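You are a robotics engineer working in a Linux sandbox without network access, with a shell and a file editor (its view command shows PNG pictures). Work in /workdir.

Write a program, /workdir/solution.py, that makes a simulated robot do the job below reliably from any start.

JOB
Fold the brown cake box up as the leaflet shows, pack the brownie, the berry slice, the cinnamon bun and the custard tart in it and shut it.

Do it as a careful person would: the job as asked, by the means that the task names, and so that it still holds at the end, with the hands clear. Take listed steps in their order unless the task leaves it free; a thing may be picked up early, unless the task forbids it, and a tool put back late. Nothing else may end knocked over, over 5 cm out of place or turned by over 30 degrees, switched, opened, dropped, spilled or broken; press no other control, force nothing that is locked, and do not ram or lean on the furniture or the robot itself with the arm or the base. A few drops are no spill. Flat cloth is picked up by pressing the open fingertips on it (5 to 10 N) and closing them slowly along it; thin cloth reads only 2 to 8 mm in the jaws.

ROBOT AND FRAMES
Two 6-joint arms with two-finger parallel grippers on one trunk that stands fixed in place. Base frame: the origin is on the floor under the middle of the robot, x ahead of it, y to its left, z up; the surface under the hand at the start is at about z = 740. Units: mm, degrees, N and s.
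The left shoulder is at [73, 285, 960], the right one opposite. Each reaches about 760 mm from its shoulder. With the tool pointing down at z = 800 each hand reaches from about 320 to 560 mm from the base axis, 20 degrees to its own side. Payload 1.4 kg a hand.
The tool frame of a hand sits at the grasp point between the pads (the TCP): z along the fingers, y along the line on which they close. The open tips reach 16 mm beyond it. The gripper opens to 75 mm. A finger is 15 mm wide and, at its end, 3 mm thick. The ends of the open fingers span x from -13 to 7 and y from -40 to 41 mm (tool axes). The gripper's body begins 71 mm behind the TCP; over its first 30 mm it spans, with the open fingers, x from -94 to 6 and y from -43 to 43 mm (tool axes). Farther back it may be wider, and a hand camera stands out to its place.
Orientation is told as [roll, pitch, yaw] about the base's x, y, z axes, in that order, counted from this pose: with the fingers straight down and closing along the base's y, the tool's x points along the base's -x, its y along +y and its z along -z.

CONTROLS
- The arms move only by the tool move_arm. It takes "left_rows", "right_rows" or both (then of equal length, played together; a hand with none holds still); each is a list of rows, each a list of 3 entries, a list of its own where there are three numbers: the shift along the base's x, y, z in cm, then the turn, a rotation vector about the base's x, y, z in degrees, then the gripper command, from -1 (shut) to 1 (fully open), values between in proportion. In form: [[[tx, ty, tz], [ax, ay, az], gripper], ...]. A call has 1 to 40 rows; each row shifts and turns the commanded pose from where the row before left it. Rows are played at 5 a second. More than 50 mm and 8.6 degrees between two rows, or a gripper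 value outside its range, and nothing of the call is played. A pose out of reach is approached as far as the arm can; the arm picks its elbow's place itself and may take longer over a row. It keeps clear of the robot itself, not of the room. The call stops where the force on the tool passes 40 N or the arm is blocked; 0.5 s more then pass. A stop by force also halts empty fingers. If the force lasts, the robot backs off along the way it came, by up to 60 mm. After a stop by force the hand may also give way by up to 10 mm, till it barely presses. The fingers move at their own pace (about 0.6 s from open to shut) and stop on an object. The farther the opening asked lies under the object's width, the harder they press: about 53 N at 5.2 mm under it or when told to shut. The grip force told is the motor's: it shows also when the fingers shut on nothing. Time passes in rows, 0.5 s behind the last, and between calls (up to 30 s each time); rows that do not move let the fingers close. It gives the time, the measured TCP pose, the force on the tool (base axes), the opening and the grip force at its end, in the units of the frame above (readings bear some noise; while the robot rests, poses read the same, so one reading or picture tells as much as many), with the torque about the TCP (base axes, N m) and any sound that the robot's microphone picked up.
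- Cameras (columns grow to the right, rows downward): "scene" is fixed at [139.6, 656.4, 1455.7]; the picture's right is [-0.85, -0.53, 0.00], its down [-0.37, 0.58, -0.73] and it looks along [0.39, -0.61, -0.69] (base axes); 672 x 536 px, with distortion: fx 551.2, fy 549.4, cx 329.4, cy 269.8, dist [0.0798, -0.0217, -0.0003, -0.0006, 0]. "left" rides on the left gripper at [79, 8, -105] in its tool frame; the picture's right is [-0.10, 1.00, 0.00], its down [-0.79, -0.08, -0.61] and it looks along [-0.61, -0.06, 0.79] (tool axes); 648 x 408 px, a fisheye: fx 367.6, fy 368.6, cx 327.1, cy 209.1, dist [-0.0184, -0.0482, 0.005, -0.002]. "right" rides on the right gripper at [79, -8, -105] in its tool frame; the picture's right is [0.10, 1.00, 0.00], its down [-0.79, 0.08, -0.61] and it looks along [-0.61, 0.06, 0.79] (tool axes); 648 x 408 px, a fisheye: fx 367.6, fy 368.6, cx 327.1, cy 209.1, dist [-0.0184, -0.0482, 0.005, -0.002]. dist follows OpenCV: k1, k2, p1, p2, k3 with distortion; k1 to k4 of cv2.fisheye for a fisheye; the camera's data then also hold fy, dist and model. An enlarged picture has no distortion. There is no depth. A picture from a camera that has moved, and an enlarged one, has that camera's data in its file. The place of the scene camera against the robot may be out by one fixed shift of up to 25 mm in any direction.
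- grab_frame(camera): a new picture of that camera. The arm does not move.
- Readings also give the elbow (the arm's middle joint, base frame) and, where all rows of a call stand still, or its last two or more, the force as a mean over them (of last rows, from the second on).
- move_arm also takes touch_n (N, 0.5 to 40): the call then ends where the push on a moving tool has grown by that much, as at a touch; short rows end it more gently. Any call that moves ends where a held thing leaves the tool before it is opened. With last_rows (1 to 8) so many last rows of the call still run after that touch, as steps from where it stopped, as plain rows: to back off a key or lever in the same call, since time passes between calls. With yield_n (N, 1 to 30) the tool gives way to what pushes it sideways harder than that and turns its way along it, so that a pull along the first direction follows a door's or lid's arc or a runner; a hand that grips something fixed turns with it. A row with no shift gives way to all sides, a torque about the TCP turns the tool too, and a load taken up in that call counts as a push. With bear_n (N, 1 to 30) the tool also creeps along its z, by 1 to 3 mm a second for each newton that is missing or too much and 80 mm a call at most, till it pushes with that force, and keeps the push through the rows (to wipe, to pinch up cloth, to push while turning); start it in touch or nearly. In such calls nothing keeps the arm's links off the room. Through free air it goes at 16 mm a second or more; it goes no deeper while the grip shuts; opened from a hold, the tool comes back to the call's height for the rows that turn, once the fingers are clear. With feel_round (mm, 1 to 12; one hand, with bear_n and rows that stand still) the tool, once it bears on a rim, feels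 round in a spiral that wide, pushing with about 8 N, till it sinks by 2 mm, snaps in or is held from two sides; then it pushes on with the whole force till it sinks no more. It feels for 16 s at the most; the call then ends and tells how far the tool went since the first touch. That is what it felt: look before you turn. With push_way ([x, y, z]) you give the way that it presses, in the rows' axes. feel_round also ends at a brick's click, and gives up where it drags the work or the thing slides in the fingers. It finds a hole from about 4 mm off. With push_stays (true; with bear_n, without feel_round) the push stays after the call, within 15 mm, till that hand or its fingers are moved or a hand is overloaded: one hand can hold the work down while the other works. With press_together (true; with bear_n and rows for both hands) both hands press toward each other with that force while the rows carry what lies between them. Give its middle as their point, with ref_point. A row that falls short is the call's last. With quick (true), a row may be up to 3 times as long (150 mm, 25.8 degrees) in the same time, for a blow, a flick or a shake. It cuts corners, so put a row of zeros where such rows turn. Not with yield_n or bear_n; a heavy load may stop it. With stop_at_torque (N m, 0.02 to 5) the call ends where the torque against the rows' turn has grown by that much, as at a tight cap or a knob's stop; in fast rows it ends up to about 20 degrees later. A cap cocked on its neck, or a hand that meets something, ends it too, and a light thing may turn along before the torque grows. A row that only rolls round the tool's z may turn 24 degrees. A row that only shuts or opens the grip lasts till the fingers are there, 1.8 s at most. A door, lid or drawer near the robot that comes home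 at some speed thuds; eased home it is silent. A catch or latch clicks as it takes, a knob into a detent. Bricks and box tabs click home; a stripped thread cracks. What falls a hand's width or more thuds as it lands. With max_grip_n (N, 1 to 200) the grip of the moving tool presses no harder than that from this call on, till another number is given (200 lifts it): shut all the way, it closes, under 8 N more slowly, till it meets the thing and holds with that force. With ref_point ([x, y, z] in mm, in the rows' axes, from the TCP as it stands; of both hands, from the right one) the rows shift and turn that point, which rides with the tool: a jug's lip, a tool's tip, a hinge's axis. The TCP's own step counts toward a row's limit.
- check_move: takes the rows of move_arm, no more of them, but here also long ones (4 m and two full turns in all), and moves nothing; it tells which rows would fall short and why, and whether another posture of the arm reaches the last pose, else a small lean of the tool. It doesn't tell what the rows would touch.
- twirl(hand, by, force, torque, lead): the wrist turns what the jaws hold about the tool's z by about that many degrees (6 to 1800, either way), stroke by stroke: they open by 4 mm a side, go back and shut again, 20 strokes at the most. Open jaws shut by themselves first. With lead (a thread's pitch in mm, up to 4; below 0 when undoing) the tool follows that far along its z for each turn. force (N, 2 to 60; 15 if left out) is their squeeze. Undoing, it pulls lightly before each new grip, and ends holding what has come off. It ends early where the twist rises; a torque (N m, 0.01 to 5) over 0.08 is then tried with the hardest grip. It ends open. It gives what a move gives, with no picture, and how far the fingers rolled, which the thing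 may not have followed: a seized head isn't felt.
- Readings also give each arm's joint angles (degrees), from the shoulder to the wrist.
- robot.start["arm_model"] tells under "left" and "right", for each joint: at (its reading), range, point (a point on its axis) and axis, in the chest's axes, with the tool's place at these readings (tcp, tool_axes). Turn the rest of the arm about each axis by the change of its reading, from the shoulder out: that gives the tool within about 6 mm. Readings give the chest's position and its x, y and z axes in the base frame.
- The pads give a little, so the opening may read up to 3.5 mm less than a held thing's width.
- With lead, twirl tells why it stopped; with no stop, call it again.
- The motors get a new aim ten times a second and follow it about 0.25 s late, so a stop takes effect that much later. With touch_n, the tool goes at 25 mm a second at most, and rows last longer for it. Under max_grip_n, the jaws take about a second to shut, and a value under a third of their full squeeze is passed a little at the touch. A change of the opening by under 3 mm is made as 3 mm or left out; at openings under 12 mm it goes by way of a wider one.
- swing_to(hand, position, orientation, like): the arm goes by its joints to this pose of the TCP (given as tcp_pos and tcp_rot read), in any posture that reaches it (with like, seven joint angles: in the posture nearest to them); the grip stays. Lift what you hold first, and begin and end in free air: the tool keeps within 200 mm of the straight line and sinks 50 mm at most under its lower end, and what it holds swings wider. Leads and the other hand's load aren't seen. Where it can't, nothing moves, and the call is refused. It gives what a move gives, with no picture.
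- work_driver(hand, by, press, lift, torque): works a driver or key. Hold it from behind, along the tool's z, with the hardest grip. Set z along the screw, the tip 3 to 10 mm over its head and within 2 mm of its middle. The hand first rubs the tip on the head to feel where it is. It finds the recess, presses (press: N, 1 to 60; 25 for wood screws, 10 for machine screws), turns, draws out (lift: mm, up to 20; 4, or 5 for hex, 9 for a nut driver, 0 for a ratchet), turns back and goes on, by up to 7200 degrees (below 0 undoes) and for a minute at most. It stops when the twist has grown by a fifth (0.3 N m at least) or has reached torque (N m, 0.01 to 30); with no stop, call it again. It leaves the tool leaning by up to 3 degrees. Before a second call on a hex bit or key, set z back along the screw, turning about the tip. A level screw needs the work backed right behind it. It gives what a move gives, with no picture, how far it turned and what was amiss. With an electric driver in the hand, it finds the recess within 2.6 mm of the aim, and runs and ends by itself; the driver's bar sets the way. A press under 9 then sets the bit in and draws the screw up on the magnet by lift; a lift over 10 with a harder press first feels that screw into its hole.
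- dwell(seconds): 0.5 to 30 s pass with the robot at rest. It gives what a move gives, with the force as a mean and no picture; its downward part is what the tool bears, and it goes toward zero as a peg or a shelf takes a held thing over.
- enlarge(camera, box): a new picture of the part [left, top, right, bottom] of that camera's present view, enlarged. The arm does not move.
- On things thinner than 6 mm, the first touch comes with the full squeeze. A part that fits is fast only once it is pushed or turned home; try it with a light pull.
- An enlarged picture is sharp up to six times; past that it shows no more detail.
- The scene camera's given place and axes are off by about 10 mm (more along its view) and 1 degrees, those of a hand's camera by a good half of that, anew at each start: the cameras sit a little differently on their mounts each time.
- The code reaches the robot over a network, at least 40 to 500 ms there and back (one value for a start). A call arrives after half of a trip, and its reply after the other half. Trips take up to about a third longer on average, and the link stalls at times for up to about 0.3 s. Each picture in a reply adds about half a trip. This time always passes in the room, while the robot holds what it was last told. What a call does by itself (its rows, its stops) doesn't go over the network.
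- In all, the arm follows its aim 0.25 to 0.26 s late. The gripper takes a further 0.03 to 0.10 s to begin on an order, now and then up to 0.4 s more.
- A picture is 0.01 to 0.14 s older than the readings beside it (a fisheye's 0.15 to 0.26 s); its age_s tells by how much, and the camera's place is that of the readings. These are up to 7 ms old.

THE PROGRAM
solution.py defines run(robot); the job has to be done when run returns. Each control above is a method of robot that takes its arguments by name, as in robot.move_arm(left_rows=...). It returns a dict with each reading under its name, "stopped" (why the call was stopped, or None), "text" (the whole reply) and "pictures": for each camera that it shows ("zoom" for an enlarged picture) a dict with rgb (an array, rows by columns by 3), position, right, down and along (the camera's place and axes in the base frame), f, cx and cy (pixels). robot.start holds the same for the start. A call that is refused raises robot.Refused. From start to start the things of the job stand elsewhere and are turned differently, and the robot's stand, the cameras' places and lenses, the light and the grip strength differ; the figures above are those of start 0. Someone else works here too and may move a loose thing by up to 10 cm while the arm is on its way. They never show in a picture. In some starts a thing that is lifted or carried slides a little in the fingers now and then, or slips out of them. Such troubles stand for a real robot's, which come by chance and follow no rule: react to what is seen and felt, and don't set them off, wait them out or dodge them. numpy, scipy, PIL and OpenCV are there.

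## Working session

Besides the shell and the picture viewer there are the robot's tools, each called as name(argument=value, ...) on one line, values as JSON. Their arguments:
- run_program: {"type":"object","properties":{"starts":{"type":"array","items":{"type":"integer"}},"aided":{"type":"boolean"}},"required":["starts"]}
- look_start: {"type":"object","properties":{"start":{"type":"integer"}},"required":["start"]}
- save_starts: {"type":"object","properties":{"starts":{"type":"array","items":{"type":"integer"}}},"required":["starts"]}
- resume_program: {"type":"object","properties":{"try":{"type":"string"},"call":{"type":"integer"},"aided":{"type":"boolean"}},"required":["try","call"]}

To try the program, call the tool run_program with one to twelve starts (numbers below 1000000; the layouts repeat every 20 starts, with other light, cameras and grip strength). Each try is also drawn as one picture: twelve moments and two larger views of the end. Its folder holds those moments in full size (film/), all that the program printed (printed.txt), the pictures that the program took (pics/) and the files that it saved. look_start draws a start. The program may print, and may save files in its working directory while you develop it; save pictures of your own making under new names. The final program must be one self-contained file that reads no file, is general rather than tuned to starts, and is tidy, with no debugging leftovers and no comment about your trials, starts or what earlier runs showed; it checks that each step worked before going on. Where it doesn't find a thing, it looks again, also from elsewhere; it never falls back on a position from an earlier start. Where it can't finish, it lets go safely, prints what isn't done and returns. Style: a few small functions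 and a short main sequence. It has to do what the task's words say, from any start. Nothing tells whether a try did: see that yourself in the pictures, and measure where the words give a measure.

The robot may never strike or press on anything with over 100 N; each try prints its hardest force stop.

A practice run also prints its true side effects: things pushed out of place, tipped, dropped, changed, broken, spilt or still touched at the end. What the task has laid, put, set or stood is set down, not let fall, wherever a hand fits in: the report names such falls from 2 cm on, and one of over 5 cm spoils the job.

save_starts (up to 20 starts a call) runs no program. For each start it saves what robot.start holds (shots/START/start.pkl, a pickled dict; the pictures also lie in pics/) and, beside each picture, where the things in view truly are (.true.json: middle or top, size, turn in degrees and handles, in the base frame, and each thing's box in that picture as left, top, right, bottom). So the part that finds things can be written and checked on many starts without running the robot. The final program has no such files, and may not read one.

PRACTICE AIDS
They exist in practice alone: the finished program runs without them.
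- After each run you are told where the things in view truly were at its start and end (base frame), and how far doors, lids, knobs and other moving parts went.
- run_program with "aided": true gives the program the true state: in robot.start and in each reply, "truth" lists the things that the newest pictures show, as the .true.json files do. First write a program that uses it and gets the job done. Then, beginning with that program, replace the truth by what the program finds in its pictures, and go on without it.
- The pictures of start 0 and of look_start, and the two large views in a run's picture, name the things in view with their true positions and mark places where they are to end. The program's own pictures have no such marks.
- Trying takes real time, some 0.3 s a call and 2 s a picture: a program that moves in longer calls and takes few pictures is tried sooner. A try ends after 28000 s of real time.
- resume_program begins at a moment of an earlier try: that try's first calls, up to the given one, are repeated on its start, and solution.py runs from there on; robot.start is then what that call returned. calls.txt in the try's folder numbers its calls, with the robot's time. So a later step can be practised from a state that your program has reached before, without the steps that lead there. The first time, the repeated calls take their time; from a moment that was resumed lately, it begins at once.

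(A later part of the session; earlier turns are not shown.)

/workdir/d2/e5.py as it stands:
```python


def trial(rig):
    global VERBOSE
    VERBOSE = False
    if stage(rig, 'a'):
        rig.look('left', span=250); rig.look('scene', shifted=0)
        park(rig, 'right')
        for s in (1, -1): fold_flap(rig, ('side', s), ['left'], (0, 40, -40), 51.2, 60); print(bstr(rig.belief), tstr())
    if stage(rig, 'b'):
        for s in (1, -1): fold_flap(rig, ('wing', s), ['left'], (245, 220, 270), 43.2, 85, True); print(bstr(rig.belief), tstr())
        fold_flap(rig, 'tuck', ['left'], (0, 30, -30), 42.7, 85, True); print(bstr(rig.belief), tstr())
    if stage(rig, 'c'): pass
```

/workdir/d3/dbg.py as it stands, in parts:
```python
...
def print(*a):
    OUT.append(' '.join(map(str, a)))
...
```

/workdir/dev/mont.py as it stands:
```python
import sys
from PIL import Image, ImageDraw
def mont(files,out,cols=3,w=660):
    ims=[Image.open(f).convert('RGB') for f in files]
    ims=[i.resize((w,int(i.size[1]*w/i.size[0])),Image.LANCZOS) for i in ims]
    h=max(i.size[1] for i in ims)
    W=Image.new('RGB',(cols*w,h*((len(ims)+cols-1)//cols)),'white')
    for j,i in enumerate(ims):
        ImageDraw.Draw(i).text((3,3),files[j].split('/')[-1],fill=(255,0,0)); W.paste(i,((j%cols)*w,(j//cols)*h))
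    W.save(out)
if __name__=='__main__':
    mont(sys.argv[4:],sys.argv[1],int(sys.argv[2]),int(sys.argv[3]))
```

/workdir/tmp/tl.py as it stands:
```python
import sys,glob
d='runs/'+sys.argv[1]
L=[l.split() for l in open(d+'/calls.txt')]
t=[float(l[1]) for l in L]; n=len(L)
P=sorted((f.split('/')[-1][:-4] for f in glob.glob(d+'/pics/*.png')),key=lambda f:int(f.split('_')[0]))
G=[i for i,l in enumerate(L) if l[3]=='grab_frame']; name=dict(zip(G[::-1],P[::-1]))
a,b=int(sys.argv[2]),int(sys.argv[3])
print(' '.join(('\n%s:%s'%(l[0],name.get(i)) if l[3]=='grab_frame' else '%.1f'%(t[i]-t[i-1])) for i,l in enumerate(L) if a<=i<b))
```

```bash
cd /workdir && wc -l runs/124_start383/calls.txt && head -3 runs/124_start383/calls.txt && python3 tmp/tl.py 124_start383 400 640
```

```text
618 runs/124_start383/calls.txt
1 0.5 s grab_frame
2 5.1 s move_arm
3 9.7 s move_arm
1.9 3.8 1.7 1.2 1.3 2.6 2.5 5.3 
409:459_left 5.3 
411:462_left 2.3 1.9 4.5 1.5 1.6 1.9 3.4 1.5 1.5 1.9 
422:473_left 9.8 
424:475_left 2.2 2.0 2.7 1.4 3.3 1.6 1.5 3.0 
433:485_left 6.3 
435:487_left 2.5 3.2 4.3 1.8 3.3 2.9 
442:494_left 9.2 4.5 1.4 1.3 3.0 
448:500_left 2.2 2.0 4.5 2.0 3.3 1.6 1.5 4.7 
457:510_left 6.8 
459:512_left 2.5 3.4 4.3 1.7 3.2 3.6 
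466:519_left 9.5 4.6 1.3 1.4 2.7 
472:526_left 2.1 2.0 3.3 1.9 3.4 1.5 1.9 3.0 
481:535_left 7.3 
483:537_left 4.2 4.5 3.1 2.9 
488:542_right 3.7 
490:545_right 6.4 2.1 
493:548_right 1.3 0.9 1.8 0.9 5.4 0.9 1.0 0.9 1.9 4.6 0.9 1.0 0.9 2.0 5.5 1.0 2.1 0.9 1.4 2.1 2.0 5.6 
516:571_right 3.8 
518:574_right 4.1 2.0 
521:577_right 1.2 1.7 0.9 5.0 0.9 1.0 0.9 1.9 5.6 1.0 2.2 0.9 1.0 0.9 1.4 2.1 2.2 4.4 
540:596_right 3.9 
542:598_right 7.6 2.0 
545:601_right 1.2 1.7 1.0 5.5 1.0 0.9 0.9 2.0 4.0 0.9 0.9 2.2 0.9 1.4 2.1 2.0 5.4 
563:620_right 3.9 
565:622_right 3.0 2.1 
568:625_right 1.3 1.7 0.9 6.1 1.5 0.9 0.9 2.1 7.1 1.2 0.9 0.9 2.2 0.9 1.4 2.1 2.0 4.9 
587:645_right 4.1 
589:647_right 2.1 4.5 
592:650_left 2.2 0.9 8.2 1.7 4.4 3.1 1.9 3.0 
601:659_right 1.7 2.5 1.8 1.3 1.4 1.3 2.4 1.5 3.2 2.5 4.0 3.9 4.4 5.6 2.3 
617:676_left 8.8
```

```bash
cd /workdir; cat d3/rig.py
```

```text
# ---------------------------------------------------------------- the robot

TIP = np.array([0, 0, 16.0])


class Trouble(Exception):
    """A step did not work."""


class Rig:
    """The robot, moved by where its hands truly are."""

    def __init__(self, robot):
        self.robot, self.last, self.belief = robot, robot.start, Belief()
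        self.command = {hand: self.reading(hand) for hand in SIDE}
        self.opening = {hand: 75.0 for hand in SIDE}
        self.told = {hand: inv(self.reading(hand)) @ camera_pose(robot.start['pictures'][hand]) for hand in SIDE}
        self.mount, self.mount_fit, self.looked_from = dict(self.told), dict.fromkeys(SIDE, 0), dict(self.command)
        self.leaflet, self.food, self.cakes, self.table_edge, self.slate, self.view = [], [], {}, 0, None, None
        self.busy, self.clicks, self.grip_key, self.grasp, self.last_key, self.failed_key = set(), 0, None, None, None, None
        for hand in SIDE:
            self.fit_mount(hand, prepare(robot.start['pictures'][hand], self.mount[hand], self.width(hand)))

    def fit_mount(self, hand, pic):
        """Takes a camera's place on its hand from the picture that shows the open fingers best."""
        if self.mount_fit[hand] < 0.8 and self.width(hand) > 50:
            fit, mount = camera_in_hand(pic, self.told[hand], self.width(hand))
            if fit > self.mount_fit[hand]:
                self.mount_fit[hand], self.mount[hand] = fit, mount

    def reading(self, hand):
        return pose(self.last[hand + '_tcp_pos'], Rotation.from_euler('xyz', self.last[hand + '_tcp_rot'], degrees=True).as_matrix() @ DOWN)

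    def joints(self, hand):
        return np.delete(np.array(self.last[hand + '_joint angles'], float), 2)

    def width(self, hand):
        return min(75.0, self.last[hand + '_width'])

    def tool(self, hand):
        """Where the tool truly is."""
        return self.reading(hand) @ twist(self.belief.error(hand, self.joints(hand)) @ self.belief.mean)

    def joints_for(self, hand, T):
        q = self.belief.joints(hand, T)
        if not np.isnan(q[0]):
            q = ik(hand, T @ inv(twist(self.belief.error(hand, q) @ self.belief.mean)))
        if np.isnan(q[0]):
            raise Trouble(f'the {hand} hand cannot reach {T[:3, 3].round()}')
        return in_range(q)

    def aim(self, hand, T, force=None, at=TIP):
        """The pose to command so that the soft arm comes to T, pushing with that force at that point of the tool."""
        q = self.joints_for(hand, T)
        return fk(hand, q if force is None else in_range(q + torques(hand, q, force, at) / STIFFNESS))

    def steps(self, hand, way, step, turn):
        """Divides a list of (commanded pose, opening) into rows' worth."""
        steps, last = [], self.command[hand]
        for T, opening in way:
            shift, spin = T[:3, 3] - last[:3, 3], untwist(T @ inv(last))[3:]
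            n = int(max(np.linalg.norm(shift) / step, np.linalg.norm(spin) / turn)) + 1
            steps += [(pose(last[:3, 3] + shift * i / n, twist(np.r_[0, 0, 0, spin * i / n])[:3, :3] @ last[:3, :3]), opening) for i in range(1, n + 1)]
            last = T
        return steps

    def row(self, hand, T, opening):
        shift, spin = T[:3, 3] - self.command[hand][:3, 3], untwist(T @ inv(self.command[hand]))[3:]
        self.command[hand], self.opening[hand] = T, opening
        return [(shift / 10).tolist(), spin.tolist(), float(np.clip(opening / 37.5 - 1, -1, 1))]

    def play(self, ways, step=40, turn=8, wait=0, **options):
        """Moves one hand or both along their ways; false if they did not get to the end."""
        for call in range(60):
            if not ways:
                return True
            steps = {hand: self.steps(hand, way, step, turn) for hand, way in ways.items()}
            count = max(map(len, steps.values())) + wait
            steps = {hand: s + s[-1:] * (count - len(s)) for hand, s in steps.items()}
            self.last = self.robot.move_arm(**{hand + '_rows': [self.row(hand, *s) for s in steps[hand][:40]] for hand in steps}, **options)
            note(self, ways)  # DEBUG
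            text, played = self.last['text'], 40
            self.clicks += text.count('click')
            if short := re.search(r'out of reach\D*(\d+)', text):
                self.command.update({hand: self.reading(hand) if f'{hand} hand out of' in text else s[int(short[1]) - 1][0] for hand, s in steps.items()})
                return False
            if self.last['stopped']:
                holding = {hand: [(self.command[hand], self.opening[hand])] for hand in self.busy - set(ways)}
                self.command = {hand: self.reading(hand) for hand in SIDE}
                if 'left the tool' not in text or not self.play(holding, step=15):
                    return False
                played = int(re.search(r'stopped in row (\d+)', text)[1]) - (call < 4)
            ways, wait = {hand: s[played:] for hand, s in steps.items() if s[played:]}, 0
        return False

    def go(self, hand, T, opening=None, force=None, at=TIP, **options):
        return self.play({hand: [(self.aim(hand, T, force, at), self.opening[hand] if opening is None else opening)]}, **options)

    def grip(self, hand, opening, **options):
        return self.play({hand: [(self.command[hand], opening)]}, **options)

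    def settle(self, hand, T, within=0.8):
        """Takes up what the joints' friction leaves of a move through free air."""
        for _ in range(4):
            if np.linalg.norm(apply(self.tool(hand), TIP) - apply(T, TIP)) < within:
                break
            q = ik(hand, self.command[hand]) + self.joints_for(hand, T) - ik(hand, self.reading(hand))
            if np.isnan(q[0]) or not self.play({hand: [(fk(hand, in_range(q)), self.opening[hand])]}):
                break

    def push(self, hand):
        return -np.array(self.last[hand + '_ft_force'])

    def picture(self, hand):
        """A new picture, and the function that gives its camera's true pose from the belief's mean."""
        self.last = {**self.last, **self.robot.grab_frame(camera=hand)}
        pic, other = prepare(self.last['pictures'][hand], self.mount[hand], self.width(hand)), OTHER[hand]
        self.fit_mount(hand, pic)
        read, error = camera_pose(pic) @ inv(self.told[hand]), self.belief.error(hand, self.joints(hand))
        keep = 0.9 * np.exp(-np.linalg.norm(untwist(inv(self.looked_from[hand]) @ read) / [150, 150, 150, 40, 40, 40]))
        self.belief.loosen((hand, 'slack'), SLACK * np.sqrt(1 - keep**2), keep)
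        self.looked_from[hand] = read

        def camera(mean):
            return read @ twist(error @ mean) @ self.mount[hand]

        body = np.vstack([balls(other, self.joints(other), self.width(other)), CHEST])
        body[:, :3] = apply(inv(camera(self.belief.mean)), body[:, :3])
        hide_robot(pic, self.mount[hand], self.width(hand), body)
        return pic, camera

    def look(self, hand, shifted=3.0, spans=(0, 130)):
        """Brings the belief up to date with a picture of the box, which may have shifted. False if it is not found."""
        pic, camera = self.picture(hand)
        self.belief.loosen('box', np.array([1, 1, 0, 0, 0, 0.4]) * shifted)
        for crease in ('back', 'lid') * int(self.belief.angles()['lid'] > 15):
            self.belief.loosen(crease, np.sqrt(np.maximum(0, 9 - self.belief.spread(crease)**2)))
        for span in spans:
            belief = deepcopy(self.belief)
            found = belief.update(pic, camera, span)
            noted(self, hand, pic, camera, belief, span)  # DEBUG
            if found:
                self.belief.mean, self.belief.cov = belief.mean, belief.cov
                break
        self.view = pic, camera(self.belief.mean)
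        return found
```

```bash
cd /workdir && python3 dev/mont.py tmp/m.png 3 500 runs/124_start383/pics/{545,548,571,577,596,601,620,625,645}_right.png
```

```text
(no output)
```

View /workdir/tmp/m.png

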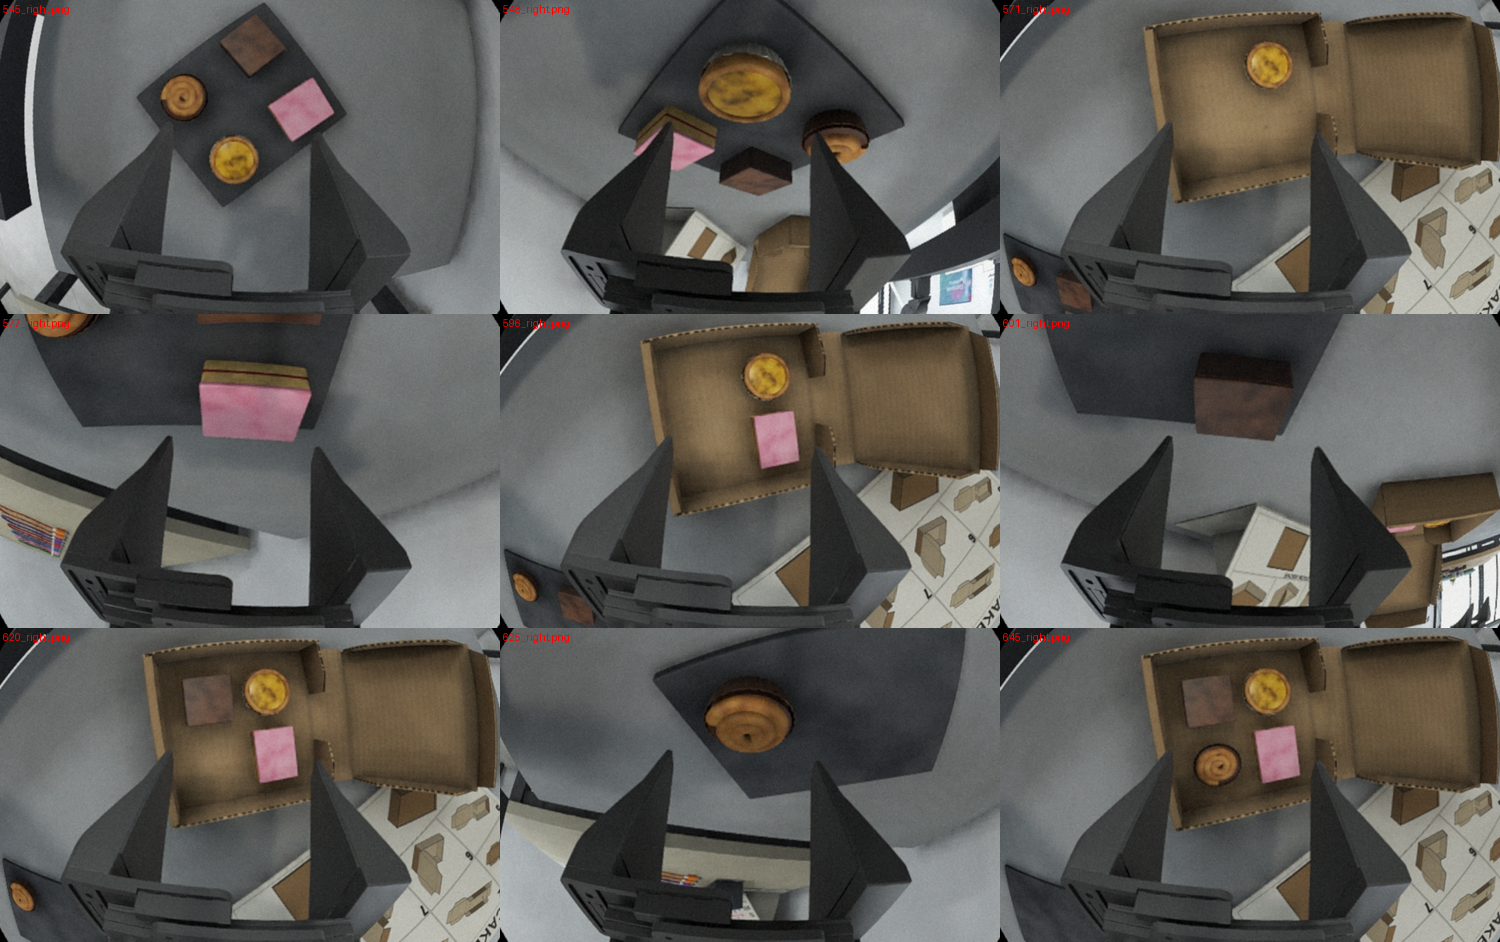

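```bash
cd /workdir && cat > solution.py <<'EOF'
def run(robot):
    s = robot.start
    print(s['text'][:900])
    print(s['right_width'], s['right_gripper_force'])
EOF
sed -n 568,587p runs/124_start383/calls.txt
```

```text
568 1235.7 s grab_frame
569 1237.0 s move_arm
570 1238.7 s move_arm
571 1239.6 s move_arm
572 1245.7 s move_arm
573 1247.2 s move_arm
574 1248.1 s move_arm
575 1249.0 s move_arm
576 1251.1 s move_arm
577 1258.2 s move_arm
578 1259.4 s move_arm
579 1260.3 s move_arm
580 1261.2 s move_arm
581 1263.4 s move_arm
582 1264.3 s move_arm
583 1265.7 s move_arm
584 1267.8 s move_arm
585 1269.8 s move_arm
586 1274.7 s move_arm
587 1274.9 s grab_frame
```

resume_program(try="124_start383", call=572)

```text
start 383: the program ran to its end; ended at 1246 s after 0 calls; force stops 1, the hardest at 40 N; side effects: cinnamon bun is still touched; picture: runs/125_start383/film.png
truly, at the start (base frame, mm): brown cake box middle [283.0, -35.0, 741.0], turned -13.0 degrees; brownie middle [447.0, -247.0, 759.0], turned -48.0 degrees; brown cake box inside top [284.0, -34.0, 743.0], turned -13.0 degrees; berry slice middle [503.0, -316.0, 759.0], turned -54.0 degrees; cinnamon bun middle [374.0, -307.0, 761.0], turned -31.0 degrees; custard tart middle [430.0, -374.0, 759.0], turned -51.0 degrees; brown cake box left side middle [174.0, -11.0, 741.0], turned to 0.0 degrees (shut 90.0, open 0.0); brown cake box back wall middle [309.0, 79.0, 741.0], turned to -0.0 degrees (shut 90.0, open 0.0); brown cake box right side middle [393.0, -60.0, 741.0], turned to 0.0 degrees (shut 90.0, open 0.0); brown cake box front wall middle [258.0, -150.0, 741.0], turned to -0.0 degrees (shut 90.0, open 0.0); brown cake box wall top middle [251.0, -178.0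, 741.0], turned to -0.0 degrees (shut 90.0, open 0.0); brown cake box left back ear middle [200.0, 103.0, 741.0], turned to 0.0 degrees (shut 90.0, open 0.0); brown cake box left front ear middle [148.0, -125.0, 741.0], turned to -0.0 degrees (shut 90.0, open 0.0); brown cake box right back ear middle [418.0, 54.0, 741.0], turned to 0.0 degrees (shut 90.0, open 0.0); serving slate middle [439.0, -311.0, 744.0], turned -51.0 degrees; brown cake box right front ear middle [367.0, -174.0, 741.0], turned to -0.0 degrees (shut 90.0, open 0.0)
truly, at the end (base frame, mm): brown cake box middle [387.0, 88.0, 741.0], turned -27.0 degrees; brownie middle [343.0, 74.0, 754.0], turned -28.0 degrees; brown cake box inside top [388.0, 89.0, 743.0], turned -27.0 degrees; berry slice middle [436.0, 102.0, 754.0], turned 64.0 degrees; cinnamon bun middle [374.0, -307.0, 762.0], turned -31.0 degrees; custard tart middle [371.0, 133.0, 754.0], turned -60.0 degrees; serving slate middle [439.0, -311.0, 744.0], turned -51.0 degrees; brown cake box right front ear middle [400.0, -17.0, 767.0], turned to 89.6 degrees (shut 90.0, open 0.0); brown cake box front wall middle [346.0, 5.0, 767.0], turned to 89.5 degrees (shut 90.0, open 0.0); brown cake box wall top middle [348.0, 8.0, 793.0], turned to 85.7 degrees (shut 90.0, open 0.0); brown cake box inner wall middle [350.0, 12.0, 768.0], turned to 93.5 degrees (shut 90.0, open 0.0); brown cake box left lid wing middle [391.0, 272.0, 844.0], turned to 96.7 degrees (shut 90.0, open 0.0); brown cake box left front ear middle [297.0, 34.0, 767.0], turned to 89.6 degrees (shut 90.0, open 0.0); brown cake box lid flap middle [483.0, 278.0, 925.0], turned to 59.9 degrees (shut 90.0, open 0.0); brown cake box right side middle [465.0, 49.0, 767.0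], turned to 89.1 degrees (shut 90.0, open 0.0); brown cake box lid middle [469.0, 251.0, 831.0], turned to 45.3 degrees (shut 90.0, open 0.0)
truly, parts that move: brown cake box left side turns from 90 (shut) to 0 (open) degrees: 0 at the start, 0 to 129.7 on the way, 89.6 at the end; brown cake box back wall turns from 90 (shut) to 0 (open) degrees: -0 at the start, -1.4 to 90.5 on the way, 16 at the end; brown cake box right side turns from 90 (shut) to 0 (open) degrees: 0 at the start, 0 to 149.5 on the way, 89.1 at the end; brown cake box front wall turns from 90 (shut) to 0 (open) degrees: -0 at the start, -0 to 90.7 on the way, 89.5 at the end; brown cake box wall top turns from 90 (shut) to 0 (open) degrees: -0 at the start, -0 to 98.1 on the way, 85.7 at the end; brown cake box left back ear turns from 90 (shut) to 0 (open) degrees: 0 at the start, 0 to 163.2 on the way, 85.1 at the end; brown cake box left front ear turns from 90 (shut) to 0 (open) degrees: -0 at the start, -0 to 163.7 on the way, 89.6 at the end; brown cake box right back ear turns from 90 (shut) to 0 (open) degrees: 0 at the start, -25.7 to 161.5 on the way, 84.9 at the end
clock: 1245.7
left_tcp_pos: [250.2, 560.4, 960.7]
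left_tcp_rot: [0.1, -0.5, 50.2]
left_ft_force: [-0.5, -1.0, -1.2]
left_mean force: [-0.98, -1.4, -0.64]
left_moment: [0.02, -0.01, 0.01]
left_width: 75.0
left_gripper_force: 0.0
left_joint angles: [-53.4, 20.4, 0.0, 84.7, 74.4, 90.1, -3.1]
left_elbow: [126.9, 390.0, 1207.0]
right_tcp_pos: [372.6, -303.8, 768.0]
right_tcp_rot: [1.2, -22.1, -77.6]
right_ft_force: [1.2, -0.3, 0.1]
right_mean force: [-0.01, -0.04, 0.25]
right_moment: [0.0, 0.0, 0.0]
right_width: 42.6
right_gripper_force: 5.0
right_joint angles: [3.1, 24.7, 0.0, 127.1, 23.2, 111.6, 79.6]
right_elbow: [190.0, -292.9, 1200.0]
right joints allow a turn about the tool's z of: [30.0, -210.0]
chest position: [-0.0, -0.1, 959.9]
chest axes: [[1.0, 0.0, 0.0], [0.0, 1.0, 0.0], [0.0, 0.0, 1.0]]
stops so far: 1, the hardest at 40 N
42.6 5.0
```

```bash
cd /workdir; cat > solution.py <<'EOF'
def run(robot):
    s = robot.start
    print(s['right_width'], s['right_gripper_force'])
    g = (s['right_width'] - 0.3) / 37.5 - 1
    for _ in range(3):
        s = robot.move_arm(right_rows=[[[0, 0, 0], [0, 0, 0], g]])
        print(s['clock'], s['right_width'], s['right_gripper_force'])
EOF
```

```text
(no output)
```

resume_program(try="124_start383", call=572)

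```text
start 383: the program ran to its end; ended at 1249 s after 3 calls; force stops 0; side effects: cinnamon bun broken; cinnamon bun is still touched; picture: runs/126_start383/film.png
truly, at the start (base frame, mm): brown cake box middle [283.0, -35.0, 741.0], turned -13.0 degrees; brownie middle [447.0, -247.0, 759.0], turned -48.0 degrees; brown cake box inside top [284.0, -34.0, 743.0], turned -13.0 degrees; berry slice middle [503.0, -316.0, 759.0], turned -54.0 degrees; cinnamon bun middle [374.0, -307.0, 761.0], turned -31.0 degrees; custard tart middle [430.0, -374.0, 759.0], turned -51.0 degrees; brown cake box left side middle [174.0, -11.0, 741.0], turned to 0.0 degrees (shut 90.0, open 0.0); brown cake box back wall middle [309.0, 79.0, 741.0], turned to -0.0 degrees (shut 90.0, open 0.0); brown cake box right side middle [393.0, -60.0, 741.0], turned to 0.0 degrees (shut 90.0, open 0.0); brown cake box front wall middle [258.0, -150.0, 741.0], turned to -0.0 degrees (shut 90.0, open 0.0); brown cake box wall top middle [251.0, -178.0, 741.0], turned to -0.0 degrees (shut 90.0, open 0.0); brown cake box left back ear middle [200.0, 103.0, 741.0], turned to 0.0 degrees (shut 90.0, open 0.0); brown cake box left front ear middle [148.0, -125.0, 741.0], turned to -0.0 degrees (shut 90.0, open 0.0); brown cake box right back ear middle [418.0, 54.0, 741.0], turned to 0.0 degrees (shut 90.0, open 0.0); serving slate middle [439.0, -311.0, 744.0], turned -51.0 degrees; brown cake box right front ear middle [367.0, -174.0, 741.0], turned to -0.0 degrees (shut 90.0, open 0.0)
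truly, at the end (base frame, mm): brown cake box middle [387.0, 88.0, 741.0], turned -27.0 degrees; brownie middle [343.0, 74.0, 754.0], turned -28.0 degrees; brown cake box inside top [388.0, 89.0, 743.0], turned -27.0 degrees; berry slice middle [436.0, 102.0, 754.0], turned 64.0 degrees; cinnamon bun middle [374.0, -307.0, 762.0], turned -31.0 degrees; custard tart middle [371.0, 133.0, 754.0], turned -60.0 degrees; serving slate middle [439.0, -311.0, 744.0], turned -51.0 degrees; brown cake box front wall middle [346.0, 5.0, 767.0], turned to 89.5 degrees (shut 90.0, open 0.0); brown cake box wall top middle [348.0, 8.0, 793.0], turned to 85.7 degrees (shut 90.0, open 0.0); brown cake box left lid wing middle [391.0, 272.0, 844.0], turned to 96.7 degrees (shut 90.0, open 0.0); brown cake box lid flap middle [483.0, 278.0, 925.0], turned to 59.9 degrees (shut 90.0, open 0.0); brown cake box right side middle [465.0, 49.0, 767.0], turned to 89.1 degrees (shut 90.0, open 0.0); brown cake box lid middle [469.0, 251.0, 831.0], turned to 45.3 degrees (shut 90.0, open 0.0); brown cake box left back ear middle [376.0, 195.0, 767.0], turned to 85.1 degrees (shut 90.0, open 0.0); brown cake box left side middle [310.0, 126.0, 767.0], turned to 89.6 degrees (shut 90.0, open 0.0)
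truly, parts that move: brown cake box left side turns from 90 (shut) to 0 (open) degrees: 0 at the start, 0 to 89.6 on the way, 89.6 at the end; brown cake box back wall turns from 90 (shut) to 0 (open) degrees: -0 at the start, -0 to -0 on the way, -0 at the end; brown cake box right side turns from 90 (shut) to 0 (open) degrees: 0 at the start, 0 to 89.1 on the way, 89.1 at the end; brown cake box front wall turns from 90 (shut) to 0 (open) degrees: -0 at the start, -0 to 89.5 on the way, 89.5 at the end; brown cake box wall top turns from 90 (shut) to 0 (open) degrees: -0 at the start, -0 to 85.7 on the way, 85.7 at the end; brown cake box left back ear turns from 90 (shut) to 0 (open) degrees: 0 at the start, 0 to 85.1 on the way, 85.1 at the end; brown cake box left front ear turns from 90 (shut) to 0 (open) degrees: -0 at the start, -0 to -0 on the way, -0 at the end; brown cake box right back ear turns from 90 (shut) to 0 (open) degrees: 0 at the start, 0 to 0 on the way, 0 at the end
42.6 5.0
1247.1 42.8 1.0
1248.1 42.8 1.6
1249.0 42.8 0.9
```

```bash
cd /workdir && cat > solution.py <<'EOF'
def run(robot):
    s = robot.start
    print(s['right_width'], s['right_gripper_force'])
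    for _ in range(8):
        s = robot.dwell(seconds=0.5)
        print(s['clock'], s['right_width'], s['right_gripper_force'])
EOF
```

```text
(no output)
```

resume_program(try="124_start383", call=572)

```text
start 383: the program ran to its end; ended at 1256 s after 8 calls; force stops 0; side effects: cinnamon bun is still touched; picture: runs/127_start383/film.png
truly, at the start (base frame, mm): brown cake box middle [283.0, -35.0, 741.0], turned -13.0 degrees; brownie middle [447.0, -247.0, 759.0], turned -48.0 degrees; brown cake box inside top [284.0, -34.0, 743.0], turned -13.0 degrees; berry slice middle [503.0, -316.0, 759.0], turned -54.0 degrees; cinnamon bun middle [374.0, -307.0, 761.0], turned -31.0 degrees; custard tart middle [430.0, -374.0, 759.0], turned -51.0 degrees; brown cake box left side middle [174.0, -11.0, 741.0], turned to 0.0 degrees (shut 90.0, open 0.0); brown cake box back wall middle [309.0, 79.0, 741.0], turned to -0.0 degrees (shut 90.0, open 0.0); brown cake box right side middle [393.0, -60.0, 741.0], turned to 0.0 degrees (shut 90.0, open 0.0); brown cake box front wall middle [258.0, -150.0, 741.0], turned to -0.0 degrees (shut 90.0, open 0.0); brown cake box wall top middle [251.0, -178.0, 741.0], turned to -0.0 degrees (shut 90.0, open 0.0); brown cake box left back ear middle [200.0, 103.0, 741.0], turned to 0.0 degrees (shut 90.0, open 0.0); brown cake box left front ear middle [148.0, -125.0, 741.0], turned to -0.0 degrees (shut 90.0, open 0.0); brown cake box right back ear middle [418.0, 54.0, 741.0], turned to 0.0 degrees (shut 90.0, open 0.0); serving slate middle [439.0, -311.0, 744.0], turned -51.0 degrees; brown cake box right front ear middle [367.0, -174.0, 741.0], turned to -0.0 degrees (shut 90.0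, open 0.0)
truly, at the end (base frame, mm): brown cake box middle [387.0, 88.0, 741.0], turned -27.0 degrees; brownie middle [343.0, 74.0, 754.0], turned -28.0 degrees; brown cake box inside top [388.0, 89.0, 743.0], turned -27.0 degrees; berry slice middle [436.0, 102.0, 754.0], turned 64.0 degrees; cinnamon bun middle [374.0, -307.0, 762.0], turned -31.0 degrees; custard tart middle [371.0, 133.0, 754.0], turned -60.0 degrees; serving slate middle [439.0, -311.0, 744.0], turned -51.0 degrees; brown cake box front wall middle [346.0, 5.0, 767.0], turned to 89.5 degrees (shut 90.0, open 0.0); brown cake box wall top middle [348.0, 8.0, 793.0], turned to 85.7 degrees (shut 90.0, open 0.0); brown cake box left lid wing middle [391.0, 272.0, 844.0], turned to 96.7 degrees (shut 90.0, open 0.0); brown cake box lid flap middle [483.0, 278.0, 925.0], turned to 59.9 degrees (shut 90.0, open 0.0); brown cake box right side middle [465.0, 49.0, 767.0], turned to 89.1 degrees (shut 90.0, open 0.0); brown cake box lid middle [469.0, 251.0, 831.0], turned to 45.3 degrees (shut 90.0, open 0.0); brown cake box left back ear middle [376.0, 195.0, 767.0], turned to 85.1 degrees (shut 90.0, open 0.0); brown cake box left side middle [310.0, 126.0, 767.0], turned to 89.6 degrees (shut 90.0, open 0.0)
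truly, parts that move: brown cake box left side turns from 90 (shut) to 0 (open) degrees: 0 at the start, 0 to 89.6 on the way, 89.6 at the end; brown cake box back wall turns from 90 (shut) to 0 (open) degrees: -0 at the start, -0 to -0 on the way, -0 at the end; brown cake box right side turns from 90 (shut) to 0 (open) degrees: 0 at the start, 0 to 89.1 on the way, 89.1 at the end; brown cake box front wall turns from 90 (shut) to 0 (open) degrees: -0 at the start, -0 to 89.5 on the way, 89.5 at the end; brown cake box wall top turns from 90 (shut) to 0 (open) degrees: -0 at the start, -0 to 85.7 on the way, 85.7 at the end; brown cake box left back ear turns from 90 (shut) to 0 (open) degrees: 0 at the start, 0 to 85.1 on the way, 85.1 at the end; brown cake box left front ear turns from 90 (shut) to 0 (open) degrees: -0 at the start, -0 to -0 on the way, -0 at the end; brown cake box right back ear turns from 90 (shut) to 0 (open) degrees: 0 at the start, 0 to 0 on the way, 0 at the end
42.6 5.0
1246.9 42.6 5.2
1248.2 42.6 5.8
1249.4 42.8 5.2
1250.6 42.8 5.2
1251.8 42.8 6.1
1253.1 42.8 5.9
1254.3 42.8 5.2
1255.5 42.8 6.2
```

```bash
cd /workdir && cat > solution.py <<'EOF'
def run(robot):
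    s = robot.start
    print(s['right_width'], s['right_gripper_force'])
    g = (s['right_width'] + 13.5) / 37.5 - 1
    s = robot.move_arm(right_rows=[[[0, 0, 0], [0, 0, 0], g]] * 5)
    print(s['clock'], s['right_width'], s['right_gripper_force'])
EOF
cat d3/e5.py; ls runs | grep -E '^12[0-2]' | tr '\n' ' '; head -c 1500 runs/122_*/printed.txt | head -60
```

```text
def take_tracks(name, cake, box, angles):
    for lean, turn in product(LEANS, (0, 180, 90, 270) if len(CAKES[name]) > 1 else range(0, 360, 30)):
        T = cake @ pose(R=rot(Z, turn)) @ cake_grasp(lean)
        yield (lean, turn, 0), ([(above(back(T, 60), 25), 75), (above(T, 35), 75), (T, 75)], [(above(T, 40), 0)])


def trial(rig):
    rng = np.random.default_rng(3)
    survey(rig)
    seek_cakes(rig)
    s = lambda: '%.1f/%.1f' % (rig.last['right_width'], rig.last['right_gripper_force'])
    for name in CAKES:
        try:
            seek_cakes(rig) if name != 'brownie' else 0
            rig.food = cake_solids(rig, set(CAKES) - {name})
            key = choose(rig, 'right', partial(take_tracks, name, rig.cakes[name]))
            reach_cake(rig, name, partial(take_tracks, name), key)
            T = rig.tool('right')
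            for i in range(10):
                print('  %s off ' % name)
                hold_gently(rig); opening = rig.opening['right']; out = [s()]
                follow(rig, 'right', [(above(T, 45), opening)], step=10); out.append(s())
                follow(rig, 'right', [(pose([0, y, 0]) @ above(T, 45), opening) for y in (50, 0)], step=25); out.append(s())
                f = squeeze(rig, opening); out.append('%.1f/%.1f' % (rig.width('right'), f))
                print('H', name[:3], *out)
                if f < 0.25: break
                follow(rig, 'right', [(above(T, 7), opening)], step=10); rig.settle('right', above(T, 7), 1.5)
                rig.play({'right': [(above(rig.command['right'], -7), opening)]}, step=3)
                rig.grip('right', 75, wait=3, max_grip_n=200); rig.settle('right', T, 1.5)
            rig.grip('right', 75, wait=2)
            withdraw(rig, 'right')
        except Trouble as t:
            print('Another', t); let_go(rig)
120_start352 120_start361 120_start362 120_start364 120_start367 120_start373 120_start375 120_start376 121_start348 121_start352 121_start362 121_start367 121_start375 121_start376 122_start348 122_start352 122_start362 122_start375 122_start376 ==> runs/122_start348/printed.txt <==
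| 0 retries

==> runs/122_start352/printed.txt <==
| 1 retries

==> runs/122_start362/printed.txt <==
| 2 retries

==> runs/122_start375/printed.txt <==
| 0 retries

==> runs/122_start376/printed.txt <==
| 0 retries
```

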